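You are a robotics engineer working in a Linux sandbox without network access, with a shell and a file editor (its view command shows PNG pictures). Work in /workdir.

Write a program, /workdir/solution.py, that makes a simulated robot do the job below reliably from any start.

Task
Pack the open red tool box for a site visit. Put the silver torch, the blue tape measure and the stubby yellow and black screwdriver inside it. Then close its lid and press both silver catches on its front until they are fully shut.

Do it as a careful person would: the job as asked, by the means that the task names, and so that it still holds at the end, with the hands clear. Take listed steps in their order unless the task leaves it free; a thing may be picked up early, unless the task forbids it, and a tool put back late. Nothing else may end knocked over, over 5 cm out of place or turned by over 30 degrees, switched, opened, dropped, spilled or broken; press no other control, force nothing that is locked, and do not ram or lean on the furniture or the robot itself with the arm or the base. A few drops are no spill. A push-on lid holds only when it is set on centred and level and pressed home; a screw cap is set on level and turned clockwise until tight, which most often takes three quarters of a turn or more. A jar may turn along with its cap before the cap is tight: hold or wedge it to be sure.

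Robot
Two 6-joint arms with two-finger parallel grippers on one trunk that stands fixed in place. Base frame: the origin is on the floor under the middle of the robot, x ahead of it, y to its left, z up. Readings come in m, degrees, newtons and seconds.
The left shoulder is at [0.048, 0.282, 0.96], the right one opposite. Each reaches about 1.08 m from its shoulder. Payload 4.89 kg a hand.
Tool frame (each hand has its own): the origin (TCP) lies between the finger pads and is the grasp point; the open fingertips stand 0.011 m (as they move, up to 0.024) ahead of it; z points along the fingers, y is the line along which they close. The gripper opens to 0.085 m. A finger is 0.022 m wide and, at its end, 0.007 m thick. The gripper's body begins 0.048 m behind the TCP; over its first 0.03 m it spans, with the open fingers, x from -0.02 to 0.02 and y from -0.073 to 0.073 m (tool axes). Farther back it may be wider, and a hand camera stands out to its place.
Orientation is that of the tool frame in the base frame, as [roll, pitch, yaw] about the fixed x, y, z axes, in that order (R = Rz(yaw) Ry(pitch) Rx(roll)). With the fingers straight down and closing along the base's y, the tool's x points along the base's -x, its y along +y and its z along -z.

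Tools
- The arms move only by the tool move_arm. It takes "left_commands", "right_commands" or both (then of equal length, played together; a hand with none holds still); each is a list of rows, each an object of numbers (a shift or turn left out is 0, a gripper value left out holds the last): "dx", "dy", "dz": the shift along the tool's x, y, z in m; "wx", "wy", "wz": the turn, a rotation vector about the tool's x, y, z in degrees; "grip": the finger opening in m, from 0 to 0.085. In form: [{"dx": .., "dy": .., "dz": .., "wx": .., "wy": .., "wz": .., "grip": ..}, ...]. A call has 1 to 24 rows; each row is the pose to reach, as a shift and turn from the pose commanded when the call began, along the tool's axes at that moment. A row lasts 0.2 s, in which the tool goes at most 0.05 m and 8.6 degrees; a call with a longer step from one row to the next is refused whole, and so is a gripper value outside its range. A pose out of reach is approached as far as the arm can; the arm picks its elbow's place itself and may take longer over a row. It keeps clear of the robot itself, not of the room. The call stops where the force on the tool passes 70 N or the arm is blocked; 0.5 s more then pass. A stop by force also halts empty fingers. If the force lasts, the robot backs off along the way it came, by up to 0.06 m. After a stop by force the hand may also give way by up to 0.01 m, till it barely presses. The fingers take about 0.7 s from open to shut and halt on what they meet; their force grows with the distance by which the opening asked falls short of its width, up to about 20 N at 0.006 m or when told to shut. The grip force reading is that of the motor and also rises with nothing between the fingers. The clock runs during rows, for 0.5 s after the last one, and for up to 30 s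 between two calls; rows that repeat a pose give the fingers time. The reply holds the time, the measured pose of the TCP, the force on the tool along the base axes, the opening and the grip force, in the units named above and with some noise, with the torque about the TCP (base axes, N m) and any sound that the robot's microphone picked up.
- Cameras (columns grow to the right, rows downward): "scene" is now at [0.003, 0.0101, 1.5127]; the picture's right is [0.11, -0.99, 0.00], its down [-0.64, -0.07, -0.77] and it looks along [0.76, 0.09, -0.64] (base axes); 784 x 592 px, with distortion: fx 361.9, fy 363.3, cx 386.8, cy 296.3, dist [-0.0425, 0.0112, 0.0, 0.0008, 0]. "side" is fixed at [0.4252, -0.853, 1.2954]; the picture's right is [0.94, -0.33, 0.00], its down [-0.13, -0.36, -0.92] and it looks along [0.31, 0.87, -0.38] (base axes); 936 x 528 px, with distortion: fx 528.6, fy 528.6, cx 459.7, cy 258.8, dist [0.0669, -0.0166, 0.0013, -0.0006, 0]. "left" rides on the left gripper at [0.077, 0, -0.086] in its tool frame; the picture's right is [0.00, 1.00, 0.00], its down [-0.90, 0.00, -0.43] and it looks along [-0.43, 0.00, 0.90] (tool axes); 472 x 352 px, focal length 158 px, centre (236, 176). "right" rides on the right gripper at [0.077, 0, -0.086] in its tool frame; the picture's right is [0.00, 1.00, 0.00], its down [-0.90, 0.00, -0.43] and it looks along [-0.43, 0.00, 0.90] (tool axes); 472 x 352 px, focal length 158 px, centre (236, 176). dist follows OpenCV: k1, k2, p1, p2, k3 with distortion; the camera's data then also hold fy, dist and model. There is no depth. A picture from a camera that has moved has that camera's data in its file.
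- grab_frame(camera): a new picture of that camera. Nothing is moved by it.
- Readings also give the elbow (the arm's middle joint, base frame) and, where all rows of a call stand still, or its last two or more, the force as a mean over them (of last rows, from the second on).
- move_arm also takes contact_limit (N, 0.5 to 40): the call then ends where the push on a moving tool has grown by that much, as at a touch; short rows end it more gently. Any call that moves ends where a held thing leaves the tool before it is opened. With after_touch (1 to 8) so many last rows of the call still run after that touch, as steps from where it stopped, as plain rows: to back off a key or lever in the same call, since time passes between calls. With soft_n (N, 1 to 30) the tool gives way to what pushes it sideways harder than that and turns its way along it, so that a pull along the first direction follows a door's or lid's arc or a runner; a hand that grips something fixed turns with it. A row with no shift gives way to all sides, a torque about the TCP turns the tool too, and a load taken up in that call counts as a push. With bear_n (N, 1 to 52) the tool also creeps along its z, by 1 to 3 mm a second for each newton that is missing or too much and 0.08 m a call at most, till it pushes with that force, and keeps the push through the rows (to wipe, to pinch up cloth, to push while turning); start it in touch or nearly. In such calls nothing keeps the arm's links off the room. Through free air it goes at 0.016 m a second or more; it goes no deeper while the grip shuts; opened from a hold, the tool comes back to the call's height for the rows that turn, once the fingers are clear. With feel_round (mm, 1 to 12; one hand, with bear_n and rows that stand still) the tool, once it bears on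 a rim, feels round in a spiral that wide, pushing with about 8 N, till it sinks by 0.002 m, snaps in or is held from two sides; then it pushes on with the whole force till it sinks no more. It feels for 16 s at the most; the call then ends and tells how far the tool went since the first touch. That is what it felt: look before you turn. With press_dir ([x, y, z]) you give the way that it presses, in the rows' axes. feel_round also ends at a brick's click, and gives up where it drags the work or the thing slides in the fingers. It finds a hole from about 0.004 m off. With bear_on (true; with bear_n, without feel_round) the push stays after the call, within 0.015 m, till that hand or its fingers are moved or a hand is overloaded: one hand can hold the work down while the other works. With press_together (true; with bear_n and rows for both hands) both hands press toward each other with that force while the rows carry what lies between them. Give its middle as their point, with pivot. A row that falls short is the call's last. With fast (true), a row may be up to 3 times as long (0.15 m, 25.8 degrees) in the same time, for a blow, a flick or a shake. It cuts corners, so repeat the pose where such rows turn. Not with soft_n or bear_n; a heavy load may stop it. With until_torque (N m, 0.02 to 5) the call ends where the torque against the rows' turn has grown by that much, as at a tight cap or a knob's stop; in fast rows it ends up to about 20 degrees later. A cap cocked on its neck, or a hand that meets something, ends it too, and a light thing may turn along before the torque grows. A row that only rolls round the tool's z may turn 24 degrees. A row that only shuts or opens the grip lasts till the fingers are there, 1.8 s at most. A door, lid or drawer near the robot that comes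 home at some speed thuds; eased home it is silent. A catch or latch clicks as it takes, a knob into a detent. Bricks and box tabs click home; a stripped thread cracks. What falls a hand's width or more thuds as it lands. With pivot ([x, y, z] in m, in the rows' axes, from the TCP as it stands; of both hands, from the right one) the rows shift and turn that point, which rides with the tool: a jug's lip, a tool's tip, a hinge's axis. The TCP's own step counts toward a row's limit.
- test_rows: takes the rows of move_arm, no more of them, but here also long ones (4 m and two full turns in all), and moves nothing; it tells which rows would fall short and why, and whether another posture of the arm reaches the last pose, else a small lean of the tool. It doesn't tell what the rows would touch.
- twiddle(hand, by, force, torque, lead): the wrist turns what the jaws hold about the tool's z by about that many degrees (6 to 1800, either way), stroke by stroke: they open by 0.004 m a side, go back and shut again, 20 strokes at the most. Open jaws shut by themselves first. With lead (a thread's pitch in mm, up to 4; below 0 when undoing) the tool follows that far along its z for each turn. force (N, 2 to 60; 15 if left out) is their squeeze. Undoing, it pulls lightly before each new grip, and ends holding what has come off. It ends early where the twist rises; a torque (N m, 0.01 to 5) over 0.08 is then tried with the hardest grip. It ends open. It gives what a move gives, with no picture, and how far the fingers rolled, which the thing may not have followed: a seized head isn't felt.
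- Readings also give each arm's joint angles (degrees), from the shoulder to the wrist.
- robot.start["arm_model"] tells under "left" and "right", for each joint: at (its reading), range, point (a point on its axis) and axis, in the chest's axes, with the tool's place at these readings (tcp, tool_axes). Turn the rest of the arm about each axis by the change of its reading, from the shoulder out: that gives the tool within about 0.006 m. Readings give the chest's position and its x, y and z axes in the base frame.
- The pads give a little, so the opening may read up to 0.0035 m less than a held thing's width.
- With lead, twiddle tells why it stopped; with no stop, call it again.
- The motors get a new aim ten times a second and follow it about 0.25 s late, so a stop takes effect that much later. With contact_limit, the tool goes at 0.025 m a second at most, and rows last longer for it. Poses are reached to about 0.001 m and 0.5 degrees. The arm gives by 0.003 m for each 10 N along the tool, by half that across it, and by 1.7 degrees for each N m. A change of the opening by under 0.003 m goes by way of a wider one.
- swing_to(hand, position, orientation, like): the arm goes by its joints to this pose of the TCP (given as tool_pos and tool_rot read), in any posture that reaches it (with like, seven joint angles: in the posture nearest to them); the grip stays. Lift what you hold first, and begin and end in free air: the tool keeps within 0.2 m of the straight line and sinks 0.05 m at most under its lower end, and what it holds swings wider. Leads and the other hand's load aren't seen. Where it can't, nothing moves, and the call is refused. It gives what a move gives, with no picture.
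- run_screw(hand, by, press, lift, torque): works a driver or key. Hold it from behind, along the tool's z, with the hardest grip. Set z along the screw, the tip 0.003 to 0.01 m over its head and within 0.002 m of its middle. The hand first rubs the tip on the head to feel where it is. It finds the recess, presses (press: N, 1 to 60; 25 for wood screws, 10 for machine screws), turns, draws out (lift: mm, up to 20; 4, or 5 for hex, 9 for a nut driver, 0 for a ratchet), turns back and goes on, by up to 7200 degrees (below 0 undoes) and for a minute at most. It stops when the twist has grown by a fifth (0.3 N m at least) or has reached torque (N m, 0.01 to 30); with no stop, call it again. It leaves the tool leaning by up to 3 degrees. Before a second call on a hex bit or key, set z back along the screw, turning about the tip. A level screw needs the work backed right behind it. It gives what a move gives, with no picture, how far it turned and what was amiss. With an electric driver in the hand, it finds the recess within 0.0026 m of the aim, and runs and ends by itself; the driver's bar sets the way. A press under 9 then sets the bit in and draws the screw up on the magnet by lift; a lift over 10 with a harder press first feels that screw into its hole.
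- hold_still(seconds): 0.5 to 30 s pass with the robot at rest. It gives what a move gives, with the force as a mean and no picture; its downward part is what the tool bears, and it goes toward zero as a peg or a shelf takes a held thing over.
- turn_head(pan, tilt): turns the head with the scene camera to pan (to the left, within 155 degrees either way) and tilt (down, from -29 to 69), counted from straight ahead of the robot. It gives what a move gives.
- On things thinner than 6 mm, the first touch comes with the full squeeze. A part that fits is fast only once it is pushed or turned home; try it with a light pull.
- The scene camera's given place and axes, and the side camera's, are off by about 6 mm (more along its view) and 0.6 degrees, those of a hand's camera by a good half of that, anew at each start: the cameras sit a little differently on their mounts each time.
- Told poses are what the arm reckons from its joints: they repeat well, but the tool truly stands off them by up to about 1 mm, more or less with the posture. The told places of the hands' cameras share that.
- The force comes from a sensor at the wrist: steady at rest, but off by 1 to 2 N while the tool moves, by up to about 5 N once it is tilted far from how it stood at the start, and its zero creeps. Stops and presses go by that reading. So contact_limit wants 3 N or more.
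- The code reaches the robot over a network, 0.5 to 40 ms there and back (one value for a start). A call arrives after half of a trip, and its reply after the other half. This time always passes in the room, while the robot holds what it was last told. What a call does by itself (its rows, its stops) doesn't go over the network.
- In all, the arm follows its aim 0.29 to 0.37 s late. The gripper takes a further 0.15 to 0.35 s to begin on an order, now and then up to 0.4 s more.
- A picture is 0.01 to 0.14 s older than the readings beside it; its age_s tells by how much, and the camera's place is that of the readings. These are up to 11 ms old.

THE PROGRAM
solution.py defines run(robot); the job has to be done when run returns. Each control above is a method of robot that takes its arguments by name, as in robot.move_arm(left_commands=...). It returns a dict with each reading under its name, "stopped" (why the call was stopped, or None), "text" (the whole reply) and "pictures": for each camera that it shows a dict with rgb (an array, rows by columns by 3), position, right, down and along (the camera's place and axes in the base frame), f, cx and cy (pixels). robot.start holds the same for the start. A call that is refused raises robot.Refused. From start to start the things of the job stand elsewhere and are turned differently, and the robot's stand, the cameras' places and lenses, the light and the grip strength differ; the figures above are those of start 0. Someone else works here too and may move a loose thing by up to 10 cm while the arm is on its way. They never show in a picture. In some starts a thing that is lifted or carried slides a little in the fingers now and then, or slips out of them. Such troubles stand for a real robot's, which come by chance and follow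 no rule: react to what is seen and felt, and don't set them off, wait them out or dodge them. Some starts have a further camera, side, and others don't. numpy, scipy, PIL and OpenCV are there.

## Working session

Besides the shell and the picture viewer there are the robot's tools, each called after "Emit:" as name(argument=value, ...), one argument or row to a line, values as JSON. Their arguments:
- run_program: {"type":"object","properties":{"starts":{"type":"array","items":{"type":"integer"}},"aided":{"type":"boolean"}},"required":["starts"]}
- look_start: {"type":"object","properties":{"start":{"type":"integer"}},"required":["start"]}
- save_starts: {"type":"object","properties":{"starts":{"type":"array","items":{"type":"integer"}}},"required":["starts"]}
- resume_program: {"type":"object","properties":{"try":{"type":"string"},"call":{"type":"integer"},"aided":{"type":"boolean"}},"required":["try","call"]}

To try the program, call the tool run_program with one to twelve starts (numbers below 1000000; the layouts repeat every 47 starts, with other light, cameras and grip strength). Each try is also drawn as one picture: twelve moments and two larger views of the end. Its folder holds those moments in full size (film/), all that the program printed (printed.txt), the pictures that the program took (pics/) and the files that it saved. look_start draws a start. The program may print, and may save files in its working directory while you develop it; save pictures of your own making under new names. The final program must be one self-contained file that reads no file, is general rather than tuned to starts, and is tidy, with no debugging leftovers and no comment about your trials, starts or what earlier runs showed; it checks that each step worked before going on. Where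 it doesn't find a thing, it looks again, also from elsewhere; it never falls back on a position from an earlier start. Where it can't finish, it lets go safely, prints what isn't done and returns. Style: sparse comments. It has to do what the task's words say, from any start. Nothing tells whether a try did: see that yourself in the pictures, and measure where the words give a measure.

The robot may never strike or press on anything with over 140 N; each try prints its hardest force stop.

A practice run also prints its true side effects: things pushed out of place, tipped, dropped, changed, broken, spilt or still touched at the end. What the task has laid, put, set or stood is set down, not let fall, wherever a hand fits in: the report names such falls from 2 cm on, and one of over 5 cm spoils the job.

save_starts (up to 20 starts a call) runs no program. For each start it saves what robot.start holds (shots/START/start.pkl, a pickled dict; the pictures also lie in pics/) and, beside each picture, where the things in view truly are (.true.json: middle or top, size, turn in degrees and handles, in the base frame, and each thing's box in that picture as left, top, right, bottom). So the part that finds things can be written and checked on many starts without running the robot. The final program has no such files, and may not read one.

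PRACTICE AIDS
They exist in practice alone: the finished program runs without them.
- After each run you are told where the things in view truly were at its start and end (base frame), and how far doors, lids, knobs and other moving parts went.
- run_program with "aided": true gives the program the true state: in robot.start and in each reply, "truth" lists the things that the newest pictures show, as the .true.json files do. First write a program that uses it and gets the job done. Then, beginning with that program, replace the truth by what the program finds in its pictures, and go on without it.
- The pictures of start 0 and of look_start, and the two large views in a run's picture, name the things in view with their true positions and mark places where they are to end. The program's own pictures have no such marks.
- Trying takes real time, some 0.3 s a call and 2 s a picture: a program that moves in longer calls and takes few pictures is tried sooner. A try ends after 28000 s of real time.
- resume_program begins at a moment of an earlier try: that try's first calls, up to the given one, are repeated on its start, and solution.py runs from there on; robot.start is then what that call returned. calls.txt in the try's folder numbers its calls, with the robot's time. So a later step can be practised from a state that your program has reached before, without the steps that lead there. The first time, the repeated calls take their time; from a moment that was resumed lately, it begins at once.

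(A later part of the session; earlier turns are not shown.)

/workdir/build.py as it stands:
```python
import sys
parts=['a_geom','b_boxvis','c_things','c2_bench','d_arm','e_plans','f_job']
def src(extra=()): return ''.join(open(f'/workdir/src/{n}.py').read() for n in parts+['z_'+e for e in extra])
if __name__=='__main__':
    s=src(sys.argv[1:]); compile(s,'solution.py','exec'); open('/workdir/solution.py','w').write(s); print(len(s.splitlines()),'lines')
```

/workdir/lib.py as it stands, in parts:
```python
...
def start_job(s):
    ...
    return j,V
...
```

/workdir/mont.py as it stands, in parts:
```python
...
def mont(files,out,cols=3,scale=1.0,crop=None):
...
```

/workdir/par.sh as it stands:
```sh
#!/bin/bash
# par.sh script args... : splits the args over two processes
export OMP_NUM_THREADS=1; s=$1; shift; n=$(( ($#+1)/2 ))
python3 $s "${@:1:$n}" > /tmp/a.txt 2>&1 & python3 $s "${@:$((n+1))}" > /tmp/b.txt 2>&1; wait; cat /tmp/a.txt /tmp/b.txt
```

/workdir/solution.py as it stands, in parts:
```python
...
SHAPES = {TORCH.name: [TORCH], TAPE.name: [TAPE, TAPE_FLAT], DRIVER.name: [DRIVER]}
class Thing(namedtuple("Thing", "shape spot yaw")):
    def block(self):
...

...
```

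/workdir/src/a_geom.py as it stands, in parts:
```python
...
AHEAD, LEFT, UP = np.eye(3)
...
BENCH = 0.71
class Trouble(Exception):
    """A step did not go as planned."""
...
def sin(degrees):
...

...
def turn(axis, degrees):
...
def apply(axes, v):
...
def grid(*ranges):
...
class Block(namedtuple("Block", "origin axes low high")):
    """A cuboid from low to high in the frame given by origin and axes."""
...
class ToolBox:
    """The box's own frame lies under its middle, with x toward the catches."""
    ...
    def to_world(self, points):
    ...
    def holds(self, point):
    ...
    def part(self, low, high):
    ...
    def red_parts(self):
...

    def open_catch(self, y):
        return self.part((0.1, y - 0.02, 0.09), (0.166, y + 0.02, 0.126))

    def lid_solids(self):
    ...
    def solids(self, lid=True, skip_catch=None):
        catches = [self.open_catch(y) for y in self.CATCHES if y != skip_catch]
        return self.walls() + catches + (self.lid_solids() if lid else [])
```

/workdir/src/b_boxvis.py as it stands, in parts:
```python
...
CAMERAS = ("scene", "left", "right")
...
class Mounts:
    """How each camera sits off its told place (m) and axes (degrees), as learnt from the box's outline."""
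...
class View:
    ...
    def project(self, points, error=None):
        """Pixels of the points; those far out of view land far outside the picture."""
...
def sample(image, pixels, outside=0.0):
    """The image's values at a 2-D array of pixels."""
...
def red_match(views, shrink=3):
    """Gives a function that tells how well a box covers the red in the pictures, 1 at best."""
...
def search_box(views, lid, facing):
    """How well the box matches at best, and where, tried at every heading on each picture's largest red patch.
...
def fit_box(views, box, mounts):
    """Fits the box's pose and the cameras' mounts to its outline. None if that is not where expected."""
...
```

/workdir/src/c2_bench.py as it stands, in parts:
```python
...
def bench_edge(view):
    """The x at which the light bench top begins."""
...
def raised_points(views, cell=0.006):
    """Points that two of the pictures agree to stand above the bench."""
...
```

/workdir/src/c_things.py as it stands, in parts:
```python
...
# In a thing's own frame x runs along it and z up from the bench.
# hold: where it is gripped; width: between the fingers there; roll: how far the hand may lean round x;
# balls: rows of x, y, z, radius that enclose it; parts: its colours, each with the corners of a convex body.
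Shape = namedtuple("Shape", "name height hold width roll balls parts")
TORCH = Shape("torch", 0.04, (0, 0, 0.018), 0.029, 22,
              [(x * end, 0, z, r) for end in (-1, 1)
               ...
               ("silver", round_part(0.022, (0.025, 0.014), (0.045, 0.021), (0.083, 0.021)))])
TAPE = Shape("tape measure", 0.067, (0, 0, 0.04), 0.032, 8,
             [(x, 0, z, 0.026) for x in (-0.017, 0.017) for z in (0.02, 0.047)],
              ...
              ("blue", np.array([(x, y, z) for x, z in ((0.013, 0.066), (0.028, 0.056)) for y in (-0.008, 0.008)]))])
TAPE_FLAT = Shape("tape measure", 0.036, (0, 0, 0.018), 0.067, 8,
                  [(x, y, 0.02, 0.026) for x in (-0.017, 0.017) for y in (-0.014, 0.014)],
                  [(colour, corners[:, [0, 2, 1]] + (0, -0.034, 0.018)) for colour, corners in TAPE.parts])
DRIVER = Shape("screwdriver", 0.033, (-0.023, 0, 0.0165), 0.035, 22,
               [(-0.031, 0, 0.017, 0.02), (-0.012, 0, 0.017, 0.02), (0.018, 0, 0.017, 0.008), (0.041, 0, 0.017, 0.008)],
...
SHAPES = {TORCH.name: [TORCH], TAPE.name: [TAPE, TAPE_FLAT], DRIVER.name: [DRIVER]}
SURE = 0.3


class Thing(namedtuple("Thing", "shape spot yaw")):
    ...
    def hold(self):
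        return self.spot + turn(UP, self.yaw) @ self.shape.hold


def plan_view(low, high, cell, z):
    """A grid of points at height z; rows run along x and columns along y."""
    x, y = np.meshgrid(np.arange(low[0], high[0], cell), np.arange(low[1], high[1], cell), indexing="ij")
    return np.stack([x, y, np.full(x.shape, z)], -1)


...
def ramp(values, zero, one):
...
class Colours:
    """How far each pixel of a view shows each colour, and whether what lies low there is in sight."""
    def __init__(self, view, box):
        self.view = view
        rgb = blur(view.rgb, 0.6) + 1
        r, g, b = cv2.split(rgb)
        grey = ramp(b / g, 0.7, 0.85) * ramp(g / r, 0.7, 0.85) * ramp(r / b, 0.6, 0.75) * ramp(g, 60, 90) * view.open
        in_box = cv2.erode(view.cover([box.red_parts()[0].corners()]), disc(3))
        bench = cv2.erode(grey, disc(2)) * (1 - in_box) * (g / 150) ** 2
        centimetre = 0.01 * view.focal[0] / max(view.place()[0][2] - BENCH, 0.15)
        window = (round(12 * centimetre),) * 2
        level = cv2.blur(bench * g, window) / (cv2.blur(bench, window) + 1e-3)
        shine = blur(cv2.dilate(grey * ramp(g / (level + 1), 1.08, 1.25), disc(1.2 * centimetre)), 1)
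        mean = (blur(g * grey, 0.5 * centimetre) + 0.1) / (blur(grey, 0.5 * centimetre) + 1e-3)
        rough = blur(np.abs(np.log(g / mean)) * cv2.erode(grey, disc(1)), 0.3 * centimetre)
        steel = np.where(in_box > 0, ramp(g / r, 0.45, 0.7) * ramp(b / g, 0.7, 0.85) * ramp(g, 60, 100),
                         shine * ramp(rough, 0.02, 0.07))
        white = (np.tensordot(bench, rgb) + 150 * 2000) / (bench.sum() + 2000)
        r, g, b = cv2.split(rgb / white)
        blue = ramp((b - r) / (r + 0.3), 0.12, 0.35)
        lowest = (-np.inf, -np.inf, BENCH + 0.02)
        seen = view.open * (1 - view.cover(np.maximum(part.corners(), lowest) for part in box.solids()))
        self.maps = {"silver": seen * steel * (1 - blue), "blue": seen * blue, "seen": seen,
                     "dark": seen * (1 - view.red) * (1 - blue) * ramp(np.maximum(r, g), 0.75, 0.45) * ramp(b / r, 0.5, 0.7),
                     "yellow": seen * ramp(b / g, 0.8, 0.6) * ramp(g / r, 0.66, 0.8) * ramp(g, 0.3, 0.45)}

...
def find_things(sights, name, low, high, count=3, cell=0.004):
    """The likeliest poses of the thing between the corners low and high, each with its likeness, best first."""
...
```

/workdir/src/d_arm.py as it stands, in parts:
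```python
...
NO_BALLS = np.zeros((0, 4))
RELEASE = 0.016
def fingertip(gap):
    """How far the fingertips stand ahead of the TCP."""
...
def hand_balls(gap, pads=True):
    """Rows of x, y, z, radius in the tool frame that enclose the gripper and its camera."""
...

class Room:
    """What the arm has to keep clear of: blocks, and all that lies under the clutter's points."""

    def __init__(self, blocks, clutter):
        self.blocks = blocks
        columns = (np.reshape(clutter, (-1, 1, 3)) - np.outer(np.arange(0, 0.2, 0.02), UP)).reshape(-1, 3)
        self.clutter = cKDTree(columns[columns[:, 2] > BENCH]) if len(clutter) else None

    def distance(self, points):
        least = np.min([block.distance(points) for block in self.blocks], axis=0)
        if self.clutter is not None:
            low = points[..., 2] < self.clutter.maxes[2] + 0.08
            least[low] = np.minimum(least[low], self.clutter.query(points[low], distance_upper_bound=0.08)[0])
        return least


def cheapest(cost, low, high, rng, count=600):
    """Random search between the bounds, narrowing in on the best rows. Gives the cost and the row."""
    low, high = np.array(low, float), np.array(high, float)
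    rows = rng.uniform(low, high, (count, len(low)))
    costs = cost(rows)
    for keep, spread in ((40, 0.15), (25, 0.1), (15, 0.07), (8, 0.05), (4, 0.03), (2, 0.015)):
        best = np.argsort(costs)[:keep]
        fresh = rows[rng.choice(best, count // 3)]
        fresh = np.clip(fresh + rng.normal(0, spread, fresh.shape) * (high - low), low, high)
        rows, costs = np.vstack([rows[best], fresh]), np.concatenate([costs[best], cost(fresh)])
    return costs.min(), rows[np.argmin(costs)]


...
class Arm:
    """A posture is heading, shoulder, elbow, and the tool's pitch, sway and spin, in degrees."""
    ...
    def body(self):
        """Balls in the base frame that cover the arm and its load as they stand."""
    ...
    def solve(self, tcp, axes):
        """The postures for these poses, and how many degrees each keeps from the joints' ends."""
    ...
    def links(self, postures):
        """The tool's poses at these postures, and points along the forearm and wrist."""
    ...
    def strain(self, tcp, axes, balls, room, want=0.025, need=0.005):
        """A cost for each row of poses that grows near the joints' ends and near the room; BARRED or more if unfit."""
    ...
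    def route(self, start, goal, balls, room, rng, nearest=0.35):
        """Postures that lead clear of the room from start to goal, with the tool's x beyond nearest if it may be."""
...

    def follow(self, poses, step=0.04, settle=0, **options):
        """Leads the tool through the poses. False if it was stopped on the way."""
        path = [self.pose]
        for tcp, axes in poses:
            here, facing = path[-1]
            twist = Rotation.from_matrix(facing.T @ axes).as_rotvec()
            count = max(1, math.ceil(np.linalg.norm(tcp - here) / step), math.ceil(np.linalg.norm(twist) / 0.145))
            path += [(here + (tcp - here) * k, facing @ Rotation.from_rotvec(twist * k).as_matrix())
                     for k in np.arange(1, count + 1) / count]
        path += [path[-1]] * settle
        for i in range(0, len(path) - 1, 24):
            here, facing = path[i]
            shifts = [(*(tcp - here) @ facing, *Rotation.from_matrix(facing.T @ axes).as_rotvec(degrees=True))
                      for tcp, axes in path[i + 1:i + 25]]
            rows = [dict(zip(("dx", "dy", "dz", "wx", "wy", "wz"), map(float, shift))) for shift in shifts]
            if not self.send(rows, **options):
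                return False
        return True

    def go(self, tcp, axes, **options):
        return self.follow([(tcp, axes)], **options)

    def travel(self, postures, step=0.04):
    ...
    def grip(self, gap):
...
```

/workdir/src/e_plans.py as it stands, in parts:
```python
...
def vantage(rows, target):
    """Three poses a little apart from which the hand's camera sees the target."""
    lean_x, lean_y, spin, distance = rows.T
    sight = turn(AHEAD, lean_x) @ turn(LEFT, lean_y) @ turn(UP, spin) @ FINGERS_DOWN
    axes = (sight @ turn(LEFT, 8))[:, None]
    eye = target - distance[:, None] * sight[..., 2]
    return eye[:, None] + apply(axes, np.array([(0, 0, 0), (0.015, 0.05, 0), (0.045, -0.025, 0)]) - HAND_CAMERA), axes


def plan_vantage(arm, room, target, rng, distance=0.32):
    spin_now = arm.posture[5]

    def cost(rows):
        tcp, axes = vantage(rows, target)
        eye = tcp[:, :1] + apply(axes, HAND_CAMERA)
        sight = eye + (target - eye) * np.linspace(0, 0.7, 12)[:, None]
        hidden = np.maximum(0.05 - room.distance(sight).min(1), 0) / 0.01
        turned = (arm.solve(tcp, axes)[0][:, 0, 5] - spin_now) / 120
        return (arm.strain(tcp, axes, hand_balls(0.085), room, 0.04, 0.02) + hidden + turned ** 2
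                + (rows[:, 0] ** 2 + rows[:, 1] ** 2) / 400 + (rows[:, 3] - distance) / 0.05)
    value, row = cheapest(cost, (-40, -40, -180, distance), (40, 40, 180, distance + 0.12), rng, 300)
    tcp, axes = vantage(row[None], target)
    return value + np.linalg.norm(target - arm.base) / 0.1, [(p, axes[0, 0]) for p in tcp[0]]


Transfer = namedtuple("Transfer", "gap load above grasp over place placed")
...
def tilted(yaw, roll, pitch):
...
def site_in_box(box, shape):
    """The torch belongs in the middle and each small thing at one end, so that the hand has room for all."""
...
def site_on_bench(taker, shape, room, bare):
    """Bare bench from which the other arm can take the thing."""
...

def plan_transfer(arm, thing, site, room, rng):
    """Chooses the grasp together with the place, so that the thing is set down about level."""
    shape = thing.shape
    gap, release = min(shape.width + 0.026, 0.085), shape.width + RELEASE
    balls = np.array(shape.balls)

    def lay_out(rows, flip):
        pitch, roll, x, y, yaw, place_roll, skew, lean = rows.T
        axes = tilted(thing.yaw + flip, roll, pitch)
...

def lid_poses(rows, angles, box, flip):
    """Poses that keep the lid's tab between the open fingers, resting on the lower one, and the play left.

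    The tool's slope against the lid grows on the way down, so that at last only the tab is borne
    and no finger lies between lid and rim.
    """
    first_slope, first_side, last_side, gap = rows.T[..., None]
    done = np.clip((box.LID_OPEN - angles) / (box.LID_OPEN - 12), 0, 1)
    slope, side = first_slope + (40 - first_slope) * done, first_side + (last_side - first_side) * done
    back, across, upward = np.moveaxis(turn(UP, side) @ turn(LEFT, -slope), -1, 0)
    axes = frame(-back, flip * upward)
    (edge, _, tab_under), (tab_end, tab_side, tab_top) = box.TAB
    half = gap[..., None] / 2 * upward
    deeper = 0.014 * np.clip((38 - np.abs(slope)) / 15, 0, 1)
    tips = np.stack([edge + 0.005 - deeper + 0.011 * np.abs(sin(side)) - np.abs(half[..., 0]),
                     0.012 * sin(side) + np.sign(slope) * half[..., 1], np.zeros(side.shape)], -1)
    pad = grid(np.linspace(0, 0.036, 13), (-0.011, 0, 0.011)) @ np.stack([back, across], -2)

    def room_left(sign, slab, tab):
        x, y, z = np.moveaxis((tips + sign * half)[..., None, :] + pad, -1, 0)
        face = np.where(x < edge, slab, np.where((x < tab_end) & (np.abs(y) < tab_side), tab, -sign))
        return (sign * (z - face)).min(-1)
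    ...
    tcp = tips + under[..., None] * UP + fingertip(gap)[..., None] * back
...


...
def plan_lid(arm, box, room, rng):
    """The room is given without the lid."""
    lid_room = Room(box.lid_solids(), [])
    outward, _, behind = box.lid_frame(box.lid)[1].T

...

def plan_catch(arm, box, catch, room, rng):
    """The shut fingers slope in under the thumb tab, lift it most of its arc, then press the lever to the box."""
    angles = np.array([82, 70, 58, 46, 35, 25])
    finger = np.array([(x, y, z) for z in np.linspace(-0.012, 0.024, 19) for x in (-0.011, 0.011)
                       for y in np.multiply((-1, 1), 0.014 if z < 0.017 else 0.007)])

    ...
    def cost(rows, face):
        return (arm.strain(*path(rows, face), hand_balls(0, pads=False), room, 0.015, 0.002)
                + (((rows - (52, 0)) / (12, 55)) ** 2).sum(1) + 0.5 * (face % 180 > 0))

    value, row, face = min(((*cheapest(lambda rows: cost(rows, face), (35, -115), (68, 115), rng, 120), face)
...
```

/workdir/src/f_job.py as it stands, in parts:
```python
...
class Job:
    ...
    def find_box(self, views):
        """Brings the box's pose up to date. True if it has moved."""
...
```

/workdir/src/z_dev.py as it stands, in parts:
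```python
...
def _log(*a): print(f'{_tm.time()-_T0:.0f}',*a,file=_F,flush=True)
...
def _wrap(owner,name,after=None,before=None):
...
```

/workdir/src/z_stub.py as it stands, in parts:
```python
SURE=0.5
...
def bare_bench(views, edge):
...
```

```bash
cd /workdir; export OMP_NUM_THREADS=1
cp src/c_things.py /tmp/c0.py
try(){ cp /tmp/c0.py src/c_things.py; sed -i "$1" src/c_things.py; ./par.sh tclose.py 007_start1 007_start5 007_start13 007_start15; echo "== $1"; python3 tstat.py 007 | head -6 | grep -v few | cut -c1-150; }
try 's/0.5 \* centimetre/0.35 * centimetre/g; s/0.3 \* centimetre)$/0.25 * centimetre)/'
try 's/0.5 \* centimetre/0.35 * centimetre/g; s/0.3 \* centimetre)$/0.25 * centimetre)/; s/disc(1.2 \* c/disc(1.8 * c/; s/ramp(g, 60, 90)/ramp(g, 30, 55)/'
try 's/0.5 \* centimetre/0.3 * centimetre/g; s/disc(1)), 0.3 \* centimetre)$/disc(1)), 0.2 * centimetre)/; s/disc(1.2 \* c/disc(1.8 * c/; s/ramp(g, 60, 90)/ramp(g, 30, 55)/; s/rough, 0.02, 0.07/rough, 0.015, 0.05/; s/ramp(g \/ r, 0.7, 0.85)/ramp(g \/ r, 0.55, 0.7)/'
```

```text
== s/0.5 \* centimetre/0.35 * centimetre/g; s/0.3 \* centimetre)$/0.25 * centimetre)/
torch 3 11 err med [2.11 2.68 1.  ] max [3.58 5.58 4.  ] ['007s5:012', '007s5:031', '007s15:113B'] wrong shape []
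    low 007s5:119B 0.51/402 007s1:012 0.54/304 007s5:031 0.57/364 007s1:174B 0.59/424 007s15:013 0.60/369 007s5:092 0.63/423
torch 1 12 err med [2.22 3.37 1.25] max [22.87  7.4   6.  ] ['007s5:017', '007s1:019', '007s5:110B'] wrong shape []
    low 007s1:064B 0.52/-1 007s5:017 0.54/-1 007s5:110B 0.57/-1 007s5:036 0.58/-1 007s1:019 0.59/-1 007s13:110B 0.65/-1
    FALSE 007s1:148 0.43/21 007s1:132 0.41/13 007s15:070 0.37/11 007s15:070 0.35/19 007s5:031 0.32/187 007s15:070 0.28/0 007s15:087 0.25/8
== s/0.5 \* centimetre/0.35 * centimetre/g; s/0.3 \* centimetre)$/0.25 * centimetre)/; s/disc(1.2 \* c/disc(1.8 * c/; s/ramp(g, 60, 90)/ramp(g, 30, 55)/
torch 3 11 err med [1.65 2.63 2.  ] max [5.86 4.62 4.  ] ['007s1:012', '007s13:093', '007s15:113B'] wrong shape []
    low 007s5:119B 0.51/402 007s1:012 0.55/310 007s15:013 0.58/369 007s5:031 0.58/379 007s1:174B 0.59/424 007s5:092 0.59/431
torch 1 12 err med [2.25 2.85 2.  ] max [14.11  9.39  6.  ] ['007s1:049', '007s1:019', '007s5:110B'] wrong shape []
    low 007s1:064B 0.52/-1 007s5:017 0.55/-1 007s5:110B 0.57/-1 007s1:019 0.57/-1 007s5:036 0.61/-1 007s5:096 0.63/-1
    FALSE 007s1:148 0.44/21 007s15:070 0.42/20 007s1:132 0.41/13 007s15:070 0.40/20 007s5:119 0.37/0 007s15:087 0.33/4 007s15:070 0.32/0
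== s/0.5 \* centimetre/0.3 * centimetre/g; s/disc(1)), 0.3 \* centimetre)$/disc(1)), 0.2 * centimetre)/; s/disc(1.2 \* c/disc(1.8 * c/; s/ramp(g, 60, 90)/ramp(g, 30, 55)/; s/rough, 0.02, 0.07/rough, 0.015, 0.05/; s/ramp(g \/ r, 0.7, 0.85)/ramp(g \/ r, 0.55, 0.7)/
torch 3 11 err med [1.91 2.25 1.  ] max [4.05 3.96 4.  ] ['007s1:012', '007s13:093', '007s15:113B'] wrong shape []
    low 007s5:119B 0.51/402 007s1:174B 0.59/424 007s15:013 0.61/369 007s5:031 0.61/379 007s1:012 0.63/326 007s5:092 0.63/431
torch 1 12 err med [2.   3.34 2.5 ] max [9.62 6.37 6.  ] ['007s1:034', '007s1:049', '007s5:110B'] wrong shape []
    low 007s1:064B 0.52/-1 007s5:017 0.53/-1 007s1:019 0.55/-1 007s5:110B 0.57/-1 007s1:049 0.58/-1 007s13:017 0.62/-1
    FALSE 007s5:119 0.48/0 007s1:148 0.44/15 007s15:070 0.41/20 007s1:132 0.41/13 007s15:070 0.39/20 007s15:113 0.36/0 007s5:119 0.35/0
```

```bash
cd /workdir; export OMP_NUM_THREADS=1
cat > tsurvey.py <<'E'
from lib import *
for s in map(int,sys.argv[1:]):
    j,V=start_job(s); tb=j.box; j.box=None; j.find_box(V); o=''; t0=time.time(); S=[Colours(v,j.box) for v in V]
    for n in SHAPES:
        t=j.things[n]; lo,hi=(j.edge,-0.85),(1.05,0.85)
        A=find_things(S,n,lo,hi); B=sorted([f for x in S for f in find_things([x],n,lo,hi,2)],key=lambda f:-f[0])
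        for tag,F in (('joint',A),('each',B)):
            d=[np.linalg.norm(f.hold()[:2]-t.hold()[:2]) for _,f in F]
            a=max([v for (v,f),x in zip(F,d) if x<0.06],default=0); w=max([(v,tuple(f.spot[:2].round(2).tolist())) for (v,f),x in zip(F,d) if x>0.12],default=(0,0))
            if a<w[0]+0.03: o+=f' | {n[:3]} {tag} {a:.2f} x{w[0]:.2f}{w[1]}'
    if o: print(s,o,flush=True)
E
time ./par.sh tsurvey.py $(seq 0 33)
```

```text
1  | tap each 0.36 x0.47(1.08, 0.04)
4  | tap joint 0.00 x0.000
6  | tor each 0.57 x0.54(0.94, 0.81)
10  | tor joint 0.00 x0.27(1.06, 0.01) | tor each 0.49 x0.53(0.94, 0.74)
13  | scr joint 0.00 x0.19(0.85, 0.86) | scr each 0.00 x0.29(0.56, -0.65)
16  | tor joint 0.00 x0.23(1.04, 0.83) | tor each 0.00 x0.54(0.93, 0.76)
20  | tor each 0.47 x0.56(0.94, 0.75)
23  | tap each 0.43 x0.54(1.09, -0.09)
31  | tor joint 0.38 x0.48(0.95, -0.14)
real	1m9.276s
user	2m15.157s
sys	0m0.294s
```

```bash
cd /workdir; export OMP_NUM_THREADS=1
sed -i 's/centimetre = 0.01 \* view.focal\[0\] \/ max(view.place()\[0\]\[2\] - BENCH, 0.15)/centimetre = np.clip(0.01 * view.focal[0] \/ (view.place()[0][2] - BENCH), 5.5, 10)/; s/disc(1.8 \* c/disc(1.3 * c/; s/rough, 0.015, 0.05/rough, 0.018, 0.06/' src/c_things.py
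./par.sh tsurvey.py $(seq 0 33); ./par.sh tclose.py 007_start1 007_start5 007_start13 007_start15;  python3 tstat.py 007 | head -6 | grep -v few | cut -c1-150
cat > tfeat.py <<'E'
from lib import *
ims=[]
for s in map(int,sys.argv[1:]):
    j,V=start_job(s); j.box=None; j.find_box(V)
    for v in (V[0],V[2]):
        c=v.project(j.things['torch'].spot).astype(int); f=Colours(v,j.box).maps['silver']
        x=max(0,min(c[0]-150,v.size[0]-300)); y=max(0,min(c[1]-90,v.size[1]-180))
        ims+=[v.rgb[y:y+180,x:x+300,::-1].astype(np.uint8),cv2.cvtColor((f[y:y+180,x:x+300]*255).astype(np.uint8),8)]
mont(ims,'v/a.jpg',4)
E
python3 tfeat.py 10 16 31
```

```text
0  | tor each 0.57 x0.55(0.93, 0.69)
1  | tor each 0.55 x0.54(0.82, 0.74) | tap each 0.36 x0.47(1.08, 0.04)
2  | tor each 0.58 x0.56(0.83, 0.81)
3  | tor each 0.56 x0.62(0.84, 0.8)
4  | tor each 0.55 x0.60(0.89, 0.74) | tap joint 0.00 x0.000
5  | tor each 0.55 x0.59(0.9, 0.8)
6  | tor each 0.46 x0.61(0.85, 0.86)
9  | tor each 0.59 x0.71(0.84, 0.87)
10  | tor each 0.49 x0.58(0.92, 0.74)
11  | tor each 0.61 x0.74(0.88, 0.77)
12  | tor each 0.59 x0.58(0.65, -0.83)
13  | tor each 0.56 x0.64(0.6, 0.65) | scr joint 0.00 x0.19(0.85, 0.86) | scr each 0.00 x0.29(0.56, -0.65)
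16  | tor each 0.48 x0.61(0.65, 0.74)
18  | tor each 0.58 x0.72(0.6, 0.36)
19  | tor each 0.53 x0.52(0.78, 0.69)
20  | tor each 0.52 x0.56(0.84, 0.75)
22  | tor joint 0.52 x0.51(0.82, 0.75)
23  | tap each 0.43 x0.54(1.09, -0.09)
24  | tor each 0.51 x0.53(0.88, 0.76)
25  | tor each 0.62 x0.61(0.83, 0.8)
26  | tor each 0.63 x0.62(1.0, 0.81)
29  | tor joint 0.49 x0.54(0.92, 0.75) | tor each 0.58 x0.58(0.92, 0.75)
30  | tor each 0.61 x0.58(0.93, 0.75)
31  | tor joint 0.42 x0.48(0.87, -0.15) | tor each 0.51 x0.56(0.93, 0.72)
32  | tor each 0.47 x0.75(0.87, 0.76)
33  | tor each 0.62 x0.64(0.84, 0.82)
torch 3 11 err med [1.65 2.34 1.  ] max [8.15 5.08 4.  ] ['007s1:012', '007s13:093', '007s15:113B'] wrong shape []
    low 007s5:119B 0.51/402 007s1:174B 0.59/424 007s5:031 0.62/379 007s15:013 0.64/369 007s1:012 0.64/265 007s15:113B 0.64/471
torch 1 12 err med [2.22 3.31 1.75] max [14.75  6.62  6.  ] ['007s5:017', '007s5:036', '007s5:110B'] wrong shape []
    low 007s5:017 0.51/-1 007s1:064B 0.52/-1 007s5:110B 0.57/-1 007s5:036 0.60/-1 007s1:019 0.63/-1 007s5:096 0.65/-1
    FALSE 007s5:119 0.47/0 007s1:148 0.45/21 007s15:070 0.43/20 007s1:132 0.41/13 007s15:070 0.40/20 007s5:119 0.34/0 007s15:113 0.33/0
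```

View /workdir/v/a.jpg

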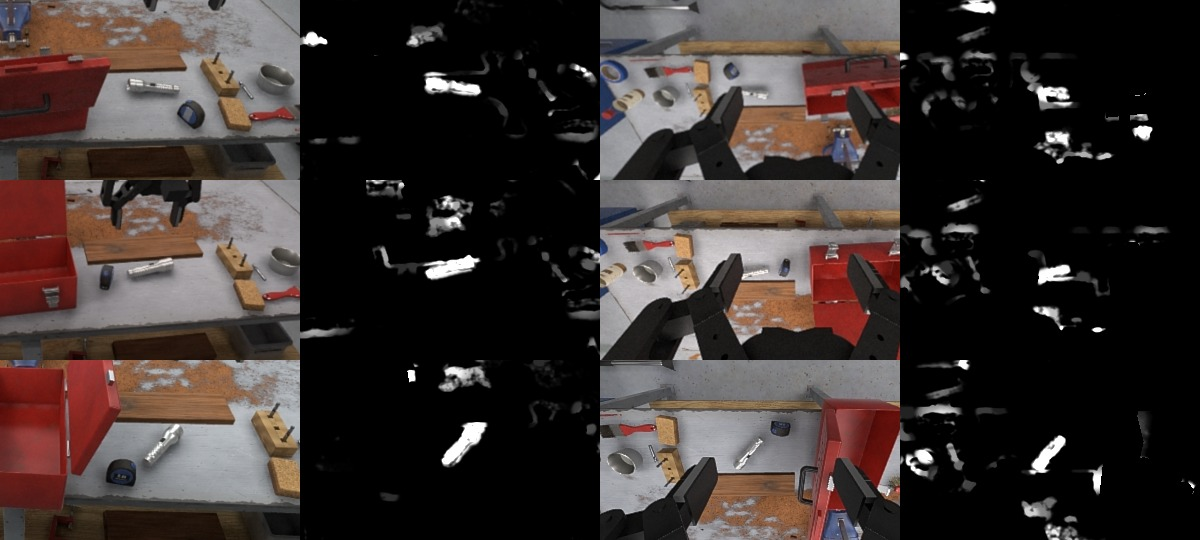

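```bash
cd /workdir; export OMP_NUM_THREADS=1
python3 - <<'E'
def sub(p,*pairs):
    s=open(p).read()
    for a,b in pairs:
        assert s.count(a)==1,(p,a,s.count(a))
        s=s.replace(a,b)
    open(p,'w').write(s)
open('ed.py','w').write('''def sub(p,*pairs):
    p='/workdir/src/'+p+'.py'; s=open(p).read()
    for a,b in pairs:
        assert s.count(a)==1,(p,a,s.count(a))
        s=s.replace(a,b)
    open(p,'w').write(s)
def between(p,a,b,new):
    p='/workdir/src/'+p+'.py'; s=open(p).read(); assert s.count(a)==1,(a,s.count(a)); i=s.index(a); j=s.index(b,i) if b else len(s)
    open(p,'w').write(s[:i]+new+s[j:])
''')
from ed import sub,between
sub('a_geom',("""    def open_catch(self, y):
        return self.part((0.1, y - 0.02, 0.09), (0.166, y + 0.02, 0.126))""","""    def catch(self, y):
        return self.part((0.1, y - 0.02, 0.09), (0.166, y + 0.02, 0.126 if self.lid else 0.155))"""),("self.open_catch(y)","self.catch(y)"))
sub('c_things',
("""# hold: where it is gripped; width: between the fingers there; roll: how far the hand may lean round x;
# balls: rows of x, y, z, radius that enclose it; parts: its colours, each with the corners of a convex body.
Shape = namedtuple("Shape", "name height hold width roll balls parts")""",
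"""# hold: where it is best gripped; spare: how far the grip may shift for want of room; width: between the fingers;
# roll: how far the hand may lean round x; balls: rows of x, y, z, radius that enclose it;
# parts: its colours, each with the corners of a convex body.
Shape = namedtuple("Shape", "name height hold spare width roll balls parts")"""),
("(0, 0, 0.018), 0.029","(0, 0, 0.018), (-0.05, 0, 0.016), 0.029"),
("(0, 0, 0.04), 0.032","(0, 0, 0.04), (0, 0, 0.058), 0.032"),
("(0, 0, 0.018), 0.067","(0, 0, 0.018), (0, 0, 0.026), 0.067"),
("(-0.023, 0, 0.0165), 0.035","(-0.023, 0, 0.0165), (-0.033, 0, 0.0165), 0.035"),
("SURE = 0.3\n","SURE = 0.33\n"),
("""        return self.spot + turn(UP, self.yaw) @ self.shape.hold
""","""        return self.spot + turn(UP, self.yaw) @ self.shape.hold

    def stands_out(self, raised):
        \"\"\"Whether raised points were found all along it.\"\"\"
        local = (raised - self.spot) @ turn(UP, self.yaw)
        return np.mean([np.sum(np.linalg.norm(local - middle, axis=1) < radius) > 5
                        for *middle, radius in self.shape.balls if radius > 0.01]) > 0.7
"""))
between('d_arm','class Room:','def cheapest','''class Room:
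    """What the arm has to keep clear of: blocks, and all that lies under the clutter's points."""

    def __init__(self, blocks, clutter=()):
        self.blocks, self.clutter = blocks, clutter
        columns = (np.reshape(clutter, (-1, 1, 3)) - np.outer(np.arange(0, 0.2, 0.02), UP)).reshape(-1, 3)
        self.columns = cKDTree(columns[columns[:, 2] > BENCH]) if len(clutter) else None

    def distance(self, points):
        least = functools.reduce(np.minimum, (block.distance(points) for block in self.blocks), np.ones(points.shape[:-1]))
        if self.columns is not None:
            low = points[..., 2] < self.columns.maxes[2] + 0.08
            least[low] = np.minimum(least[low], self.columns.query(points[low], distance_upper_bound=0.08)[0])
        return least


''')
between('d_arm','    def follow(self','        for i in range(0, len(path) - 1, 24)','''    def steps(self, poses, step):
        path = [self.pose]
        for tcp, axes in poses:
            here, facing = path[-1]
            twist = Rotation.from_matrix(facing.T @ axes).as_rotvec()
            count = max(1, math.ceil(np.linalg.norm(tcp - here) / step), math.ceil(np.linalg.norm(twist) / 0.145))
            path += [(here + (tcp - here) * k, facing @ Rotation.from_rotvec(twist * k).as_matrix())
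                     for k in np.arange(1, count + 1) / count]
        return path

    def follow(self, poses, step=0.04, settle=0, **options):
        """Leads the tool through the poses. False if it was stopped on the way."""
        path = self.steps(poses, step)
        path += [path[-1]] * settle
''')
sub('d_arm',('''    def go(self, tcp, axes, **options):''','''    def venture(self, poses, step=0.04, **options):
        """Like follow, but goes back the way it came if it is stopped short of the end."""
        path = self.steps(poses, step)
        if self.follow(poses, step, **options) or np.linalg.norm(self.pose[0] - poses[-1][0]) < 0.004:
            return True
        reached = np.argmin([np.linalg.norm(tcp - self.pose[0]) for tcp, _ in path])
        self.follow(path[reached::-1])
        return False

    def go(self, tcp, axes, **options):'''))
sub('e_plans',("sight @ turn(LEFT, 8)","sight @ turn(LEFT, 13)"),
("[(0, 0, 0), (0.015, 0.05, 0), (0.045, -0.025, 0)]","[(-0.03, 0, 0), (0.015, 0.032, 0), (0.015, -0.032, 0)]"),("distance=0.32","distance=0.34"),
("Room(box.lid_solids(), [])","Room(box.lid_solids())"))
between('e_plans','def plan_transfer','def lid_poses','''def plan_transfer(arm, thing, site, room, rng, play):
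    """Chooses the grasp together with the place, so that the thing is set down about level."""
    shape = thing.shape
    gap, release = min(shape.width + play, 0.085), shape.width + RELEASE
    balls = np.array(shape.balls)

    def lay_out(rows, flip):
        pitch, roll, x, y, yaw, place_roll, skew, lean, shift = rows.T
        hold = shape.hold + np.outer(np.maximum(shift, 0), np.subtract(shape.spare, shape.hold))
        axes = tilted(thing.yaw + flip, roll, pitch)
        down = np.abs(axes[:, 2])
        lowest = np.max([down @ (0.011, g / 2 + 0.007, fingertip(g)) for g in (gap, shape.width)], axis=0)
        ahead = np.maximum((lowest + 0.004 - hold[:, 2]) / down[:, 2], 0.004)[:, None]
        grasp = thing.spot + hold @ turn(UP, thing.yaw).T - ahead * axes[..., 2]
        in_hand = np.swapaxes(turn(UP, flip) @ tilted(0, 0, pitch), 1, 2)
        load = np.tile(balls, (len(rows), 1, 1))
        load[..., :3] = apply(in_hand[:, None], balls[:, :3] - hold[:, None]) + (ahead * UP)[:, None]
        place_axes = tilted(yaw + flip, place_roll, pitch + skew)
        spot = site.origin + np.column_stack([x, y]) @ site.axes[:, :2].T
        place = spot + apply(turn(UP, yaw), hold) - ahead * place_axes[..., 2]
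        rise = UP - lean[:, None] * place_axes[..., 2] * (1, 1, 0)
        return ahead[:, 0], Transfer(gap, load, grasp - 0.085 * axes[..., 2], (grasp, axes),
                                     place + site.depth * rise, (place, place_axes), (spot, yaw))

    def cost(rows, flip):
        ahead, plan = lay_out(rows, flip)
        total = ((rows[:, [0, 1, 5, 6]] / (30, 12, 15, 7)) ** 2).sum(1) + 8 * np.maximum(rows[:, 8], 0)
        for (tcp, axes), top, count, opening in ((plan.grasp, plan.above, 3, gap), (plan.place, plan.over, 6, release)):
            load = np.repeat(plan.load[:, None], count, axis=1)
            if top is plan.above:
                load[..., 3] -= np.array([[0.04], [0.012], [0]])  # It may lie against something to begin with.
            hand = np.concatenate([np.tile(hand_balls(opening), (len(rows), count, 1, 1)), load], 2)
            total += arm.strain(np.linspace(tcp, top, count, axis=1), axes[:, None], hand, room)
        return total + site.cost(*plan.placed) + arm.BARRED * (ahead > fingertip(shape.width) - 0.005)

    span = np.array([50, shape.roll, *site.half, 200, shape.roll, 12])
    low, high = (*-span, -0.5, -1), (*span, 1.5, 1)
    value, row, flip = min(((*cheapest(lambda rows: cost(rows, flip), low, high, rng, 900), flip) for flip in (0, 180)),
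                           key=lambda found: found[0])
    plan = lay_out(row[None], flip)[1]
    (grasp, axes), (place, place_axes), (spot, yaw) = ([v[0] for v in pair] for pair in (plan.grasp, plan.place, plan.placed))
    return value, Transfer(gap, plan.load[0], (plan.above[0], axes), (grasp, axes), (plan.over[0], place_axes),
                           (place, place_axes), Thing(shape, spot, yaw))


''')
sub('e_plans',("def plan_catch(arm, box, catch, room, rng):","def plan_catch(arm, box, catch, room, rng, best_side):"),
("""        return (arm.strain(*path(rows, face), hand_balls(0, pads=False), room, 0.015, 0.002)
                + (((rows - (52, 0)) / (12, 55)) ** 2).sum(1) + 0.5 * (face % 180 > 0))
""","""        tcp, axes = path(rows, face)
        clear = clutter.distance(tcp[:, :, None] + finger[-4:] @ np.swapaxes(axes, -1, -2)).min((1, 2))
        clear = np.minimum(clear, clutter.distance(tcp).min(1) - 0.013)
        return (arm.strain(tcp, axes, hand_balls(0, pads=False), room, 0.015, 0.002)
                + (np.maximum(0.015 - clear, 0) / 0.004) ** 2
                + (((rows - (52, best_side)) / (12, 55)) ** 2).sum(1) + 0.5 * (face % 180 > 0))
"""),
("""    angles = np.array([82, 70, 58, 46, 35, 25])
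""","""    angles, clutter = np.array([82, 70, 58, 46, 35, 25]), Room([], room.clutter)
"""))
open('src/c2_bench.py','a').write('''def bare_bench(sights, edge, cell=0.004):
    """Gives a function that tells how far points lie inside the bench that some view shows bare."""
    low = np.array([edge + 0.015, -0.55])
    points = plan_view(low, (1.05, 0.55), cell, BENCH)
    bare = cv2.medianBlur(np.uint8(np.max([sight.at(points)["bare"] for sight in sights], axis=0) > 0.5), 5)
    depth = cell * cv2.distanceTransform(np.pad(bare[1:-1, 1:-1], 1), cv2.DIST_L2, 5)
    return lambda spots: sample(depth, (spots[..., :2] - low)[..., ::-1] / cell)


''')
sub('c_things',('''"seen": seen,
''','''"seen": seen,
                     "bare": seen * grey * (1 - steel) * (1 - in_box) * ramp(g, 0.55, 0.7),
'''))
E
cat > src/f_job.py <<'E'
# ---------------------------------------------------------------- the job

class Job:
    def __init__(self, robot):
        self.robot = robot
        self.arms = [Arm(robot, "left"), Arm(robot, "right")]
        self.mounts = Mounts()
        self.rng = np.random.default_rng(0)
        self.box = None
        self.edge = None
        self.things = {}
        self.clutter = np.zeros((0, 3))
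        self.doubtful_blocks = []
        self.packed = set()
        self.shut_catches = set()

    def other(self, arm):
        return self.arms[arm is self.arms[0]]

    def not_done(self):
        left = [f"pack the {name}" for name in SHAPES if name not in self.packed]
        left += ["close the lid"] * (self.box is None or self.box.lid > 0)
        return left + [f"shut catch {i + 1}" for i, y in enumerate(ToolBox.CATCHES) if y not in self.shut_catches]

    # Moving about

    def thing_blocks(self, without=()):
        return [block for name, thing in self.things.items() if name not in without for block in thing.blocks()]

    def room(self, arm, without=(), **parts):
        idle = self.other(arm)
        blocks = [Block(*idle.links(idle.rest)[:2], (-0.08, -0.08, -0.32), (0.11, 0.08, 0.025))]
        blocks += self.thing_blocks(without) + self.doubtful_blocks + (self.box.solids(**parts) if self.box else [])
        return Room(blocks, self.clutter)

    def move(self, arm, posture):
        arm.travel(arm.route(arm.posture, posture, arm.hand(), self.room(arm), self.rng))

    def park(self, arm):
        if np.abs(arm.posture - arm.rest).max() > 3:
            self.move(arm, arm.rest)

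    def reach(self, arm, pose):
        self.park(self.other(arm))
        self.move(arm, arm.solve(*pose)[0])

    def best_plan(self, what, planner):
        (cost, plan), arm = min(((planner(arm), arm) for arm in self.arms), key=lambda option: option[0][0])
        if cost >= Arm.BARRED:
            raise Trouble(f"found no safe way to {what}")
        return arm, plan

    # Looking

    def view(self, camera):
        picture = self.robot.grab_frame(camera=camera)["pictures"][camera]
        return View(camera, picture, self.mounts, np.vstack([arm.body() for arm in self.arms]))

    def sights(self, views):
        return [Colours(view, self.box) for view in views]

    def wide_views(self):
        for arm in self.arms:
            self.park(arm)
        return [self.view(camera) for camera in CAMERAS]

    def close_views(self, target):
        arm, poses = self.best_plan("look there", lambda arm: plan_vantage(arm, self.room(arm), target, self.rng))
        self.reach(arm, poses[0])
        if arm.gap < 0.08:
            arm.grip(0.085)
        views = [self.view(arm.side)]
        for pose in poses[1:]:
            arm.go(*pose, settle=1)
            views.append(self.view(arm.side))
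        return views

    def find_box(self, views):
        """Brings the box's pose up to date. True if it has moved."""
        before = self.box
        lid, facing = (before.lid, before.pose[2]) if before else (ToolBox.LID_OPEN, 0)
        value, box = search_box(views, lid, facing)
        if value < 0.4 or (before and red_match(views)(before) > value - 0.1):
            box = before
        if box is None:
            raise Trouble("the tool box is not in sight")
        self.box = fit_box(views, box, self.mounts) or box
        return before is None or np.abs((self.box.pose - before.pose) / (0.006, 0.006, 2)).max() > 1

    def check_box(self, arm):
        if self.find_box([self.view("scene"), self.view(arm.side)]):
            raise Trouble("the tool box has moved")

    def look_at(self, target):
        """Takes in what lies round the target from close by. Gives the names of the things seen there."""
        views = self.close_views(target)
        self.find_box(views + [self.view("scene")])
        sights, raised, seen = self.sights(views), raised_points(views), set()
        for name in SHAPES if self.box.lid else ():
            found = [thing for value, thing in find_things(sights, name, target[:2] - 0.2, target[:2] + 0.2)
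                     if value > SURE and (self.box.holds(thing.spot) or thing.stands_out(raised))]
            if found and (name not in self.packed or self.box.holds(found[0].spot)):
                self.things[name] = found[0]
                seen.add(name)
        elsewhere = np.linalg.norm(self.clutter[:, :2] - target[:2], axis=1) > 0.1
        points = np.vstack([self.clutter[elsewhere], raised])
        points = points[Room(self.box.red_parts() + self.box.solids() + self.thing_blocks()).distance(points) > 0.02]
        points = np.unique(points, axis=0)
        self.clutter = points[cKDTree(points).query_ball_point(points, 0.02, return_length=True) >= 12]
        return seen

    def survey(self, attempt=0):
        """Notes the likeliest place of each thing not yet known, and gives all likely spots."""
        if attempt:
            self.robot.turn_head(pan=(0, 30, -30)[attempt % 3], tilt=45)
        views = self.wide_views()
        self.find_box(views)
        self.edge = self.edge or bench_edge(views[0])
        sights, spots = self.sights(views), {}
        for name in SHAPES.keys() - self.packed:
            found = [fit for some in (sights, sights[:1]) for fit in find_things(some, name, (self.edge, -0.7), (1, 0.7))]
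            spots[name] = [thing.spot for value, thing in found if value > SURE / 2]
            if found and found[0][0] > SURE:
                self.things.setdefault(name, found[0][1])
        return spots

    def leads(self, name):
        if name in self.things:
            yield self.things.pop(name).spot
        spots = self.survey()[name]
        self.things.pop(name, None)
        yield from spots
        yield self.box.origin
        for x, y in grid((self.edge + 0.1, self.edge + 0.33), (0, 0.28, -0.28, 0.55, -0.55)):
            yield np.array([x, y, BENCH])

    def seek(self, name):
        tried = []
        for spot in self.leads(name):
            if any(np.linalg.norm(spot - other) < 0.08 for other in tried[1:]):
                continue
            tried.append(spot)
            try:
                if name in self.look_at(spot):
                    if np.linalg.norm(self.things[name].spot - spot) < 0.06 or name in self.look_at(self.things[name].spot):
                        return self.things[name]
                    del self.things[name]
            except Trouble as trouble:
                print(trouble)
        raise Trouble(f"the {name} is nowhere to be seen")

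    # Packing

    def transfer_options(self, thing, play, without):
        """Into the box if that is easy; else also to a spot on the bench for the other arm."""
        site = site_in_box(self.box, thing.shape)
        rooms = {arm: self.room(arm, without) for arm in self.arms}
        nearer, farther = sorted(self.arms, key=lambda arm: np.linalg.norm(arm.base - thing.spot))
        for arm in (nearer, farther):
            cost, plan = plan_transfer(arm, thing, site, rooms[arm], self.rng, play)
            yield cost, arm, plan
            if cost < 7:
                return
        bare = bare_bench(self.sights(self.wide_views()), self.edge)
        halfway = site_on_bench(farther, thing.shape, rooms[farther], bare)
        first, plan = plan_transfer(nearer, thing, halfway, rooms[nearer], self.rng, play)
        second, _ = plan_transfer(farther, plan.placed, site, rooms[farther], self.rng, play)
        yield first + second + 5, nearer, plan

    def choose_transfer(self, thing, bold):
        """If bold, the fingers may brush against the other things that are still to be packed."""
        name = thing.shape.name
        for play, without in [(0.028, [name]), (0.016, [name])] + [(0.016, SHAPES.keys() - self.packed)] * bold:
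            cost, arm, plan = min(self.transfer_options(thing, play, without), key=lambda option: option[0])
            if cost < Arm.BARRED:
                return arm, plan
        raise Trouble(f"found no safe way to move the {name}")

    def glance(self, arm, thing, spread):
        """The thing as the hand's camera shows it now, near where it was, or None."""
        spot = thing.spot[:2]
        found = find_things(self.sights([self.view(arm.side)]), thing.shape.name, spot - spread, spot + spread)
        return found[0][1] if found and found[0][0] > 0.75 * SURE else None

    def pick_up(self, arm, thing, plan, bold):
        name = thing.shape.name
        arm.grip(plan.gap)
        self.reach(arm, plan.above)
        now = self.glance(arm, thing, 0.03)
        shift = (now.hold() - thing.hold()) @ turn(UP, thing.yaw) if now else np.ones(3)
        if not bold and (abs(shift[0]) > 0.02 or abs(shift[1]) > 0.009 or abs(sin(now.yaw - thing.yaw)) > 0.3):
            raise Trouble(f"the {name} has moved")
        if not arm.venture([plan.grasp], step=0.005, contact_limit=6):
            raise Trouble(f"the fingers met something above the {name}")
        arm.grip(0)
        if abs(arm.gap - thing.shape.width) > 0.008:
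            arm.grip(plan.gap)
            arm.go(*plan.above)
            raise Trouble(f"the grip missed the {name}")
        arm.load = plan.load

    def set_down(self, arm, over, place):
        tcp, axes = place
        rise = (over[0] - tcp) / (over[0] - tcp)[2]
        if arm.holding and arm.go(tcp + 0.025 * rise, axes, step=0.01, contact_limit=7):
            arm.go(tcp - 0.01 * rise, axes, step=0.0025, contact_limit=5)
        if arm.holding and 0.008 < arm.pose[0][2] - tcp[2] < 0.06:
            arm.go(tcp, axes, step=0.0025, contact_limit=8)
        if not arm.holding or arm.pose[0][2] - tcp[2] > 0.035:
            arm.go(*over, step=0.02)
            raise Trouble("the load met something on its way down" if arm.holding else "the load slipped out")
        arm.release()
        arm.go(*over, step=0.03, settle=1)

    def let_go(self, arm):
        """Lowers what the hand still holds till it rests on something, and opens."""
        tcp, axes = arm.pose
        if arm.holding:
            arm.go(tcp + (BENCH + 0.015 - tcp[2]) * UP, axes, step=0.005, contact_limit=5)
            arm.release()
            arm.go(tcp, axes)
        arm.load = NO_BALLS

    def transfer(self, thing, bold):
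        name = thing.shape.name
        arm, plan = self.choose_transfer(thing, bold)

        def way(start, goal):
            balls = np.vstack([hand_balls(thing.shape.width), plan.load])
            return arm.route(arm.solve(*start)[0], arm.solve(*goal)[0], balls, self.room(arm, [name]), self.rng, self.edge + 0.06)
        outward = way(plan.above, plan.over)
        self.pick_up(arm, thing, plan, bold)
        try:
            if not arm.go(*plan.above, step=0.02) or not arm.holding:
                raise Trouble("the load slipped out")
            arm.travel(outward, 0.03)
            self.check_box(arm)
            self.set_down(arm, plan.over, plan.place)
        except Trouble:
            arm.grip(0)
            if arm.holding:
                arm.travel(way(arm.pose, plan.above), 0.03)
                self.set_down(arm, plan.above, plan.grasp)
            raise
        finally:
            self.let_go(arm)
            self.things[name] = thing._replace(spot=np.append(arm.pose[0][:2], BENCH))
        self.things[name] = self.glance(arm, plan.placed, 0.06) or plan.placed

    def pack(self):
        setbacks = dict.fromkeys(SHAPES, 0)
        while len(self.packed) < len(SHAPES):
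            name = min((name for name in SHAPES if name not in self.packed), key=lambda name: setbacks[name] // 2)
            if setbacks[name] >= 8:
                raise Trouble(f"gave up on the {name}")
            try:
                thing = self.seek(name)
                if not self.box.holds(thing.spot):
                    self.transfer(thing, bold=setbacks[name] >= 3)
                if self.box.holds(self.things[name].spot):
                    self.packed.add(name)
                setbacks[name] += 0.4
            except Trouble as trouble:
                print(trouble)
                setbacks[name] += 1 if name in self.things else 4

    def check_contents(self):
        """Strikes from the packed things those that are not seen in the box."""
        seen = self.look_at(self.box.origin)
        for name in SHAPES:
            if name not in seen:
                seen |= self.look_at(self.things[name].spot)
        self.packed = seen

    # Closing

    def close_lid(self, attempt):
        if attempt:
            self.look_at(self.box.origin)
        arm, plan = self.best_plan("close the lid", lambda arm: plan_lid(arm, self.box, self.room(arm, lid=False), self.rng))
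        arm.grip(plan.gap + 0.02)
        self.reach(arm, plan.ready)
        self.check_box(arm)
        if not arm.venture(plan.swing[:1], step=0.005, contact_limit=5):
            raise Trouble("the fingers met the lid")
        arm.grip(plan.gap)
        if not arm.venture(plan.swing[1:]):
            arm.go(*plan.ready)
            raise Trouble("the lid did not swing freely")
        arm.follow(plan.land, contact_limit=6)
        arm.go(*plan.leave, step=0.01)
        shut = ToolBox(self.box.pose, 0)
        self.doubtful_blocks = shut.lid_solids()
        self.box = max((shut, self.box), key=red_match(self.wide_views()))
        self.doubtful_blocks = []
        if self.box.lid:
            raise Trouble("the lid is still open")

    def shut_catch(self, y, attempt):
        self.look_at(self.box.to_world((0.17, y, 0.03)))
        side = (0, 50, -50, 0)[attempt]
        arm, plan = self.best_plan(
            "shut a catch", lambda arm: plan_catch(arm, self.box, y, self.room(arm, skip_catch=y), self.rng, side))
        arm.grip(0)
        self.reach(arm, plan.ready)
        self.check_box(arm)
        arm.heard = ""
        if arm.venture(plan.lift, step=0.005, contact_limit=5):
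            arm.go(plan.home[0] - (0.003 + 0.002 * attempt) * self.box.axes[:, 0], plan.home[1], step=0.001, contact_limit=4)
            arm.follow(plan.leave, step=0.02)
        if "click" not in arm.heard:
            raise Trouble("the catch did not click")
        self.shut_catches.add(y)

    def persist(self, step, *arguments):
        for attempt in range(4):
            try:
                step(*arguments, attempt)
                return True
            except Trouble as trouble:
                print(trouble)
        return False

    def do(self):
        if not self.persist(self.survey):
            return
        self.pack()
        self.check_contents()
        self.pack()
        if self.persist(self.close_lid):
            for y in ToolBox.CATCHES:
                self.persist(self.shut_catch, y)


def run(robot):
    job = Job(robot)
    for step in (job.do, *(functools.partial(job.park, arm) for arm in job.arms)):
        try:
            step()
        except (Trouble, robot.Refused) as trouble:
            print(trouble)
    print("Not done: " + ", ".join(job.not_done()) if job.not_done() else "Done.")
E
python3 - <<'E'
import sys; sys.path.insert(0,'/workdir')
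from ed import sub
sub('z_dev',("clutter=self.clutter.astype(np.float16)))","clutter=self.clutter.astype(np.float16)))\n    if 'close_views' in who: _PICS[-1]['target']=_TG[0]"),
("_wrap(Job,'do',","_TG=[0]\n_wrap(Job,'look_at',lambda r,job,t:_log('seen',r,'clutter',len(job.clutter)),lambda job,t:(_TG.__setitem__(0,t),_log('look',t*1e3)))\n_wrap(Job,'do',"),
("[v.name[0] for v in views],'pic',len(_PICS),[(round","[v.view.name[0] for v in views],'pic',len(_PICS),[(round"))
E
cat > tbare.py <<'E'
from lib import *
ims=[]
for s in map(int,sys.argv[1:]):
    j,V=start_job(s); j.box=None; j.find_box(V); f=bare_bench(j.sights(V),j.edge)
    P=plan_view((0.5,-0.6),(1.1,0.6),0.003,BENCH); im=sample(V[0].rgb,V[0].project(P))[:,:,::-1].copy(); d=f(P)
    im[d>0.002]*=(0.6,1,0.6); im[d>0.05]*=(0.3,1,0.3); ims.append(im.astype(np.uint8)[::-1,::-1])
mont(ims,'v/a.jpg',3)
E
python3 tbare.py 1 9 11 12 13 17 22 23 27 29 31 15; python3 build.py dev
```

```text
1429 lines
```

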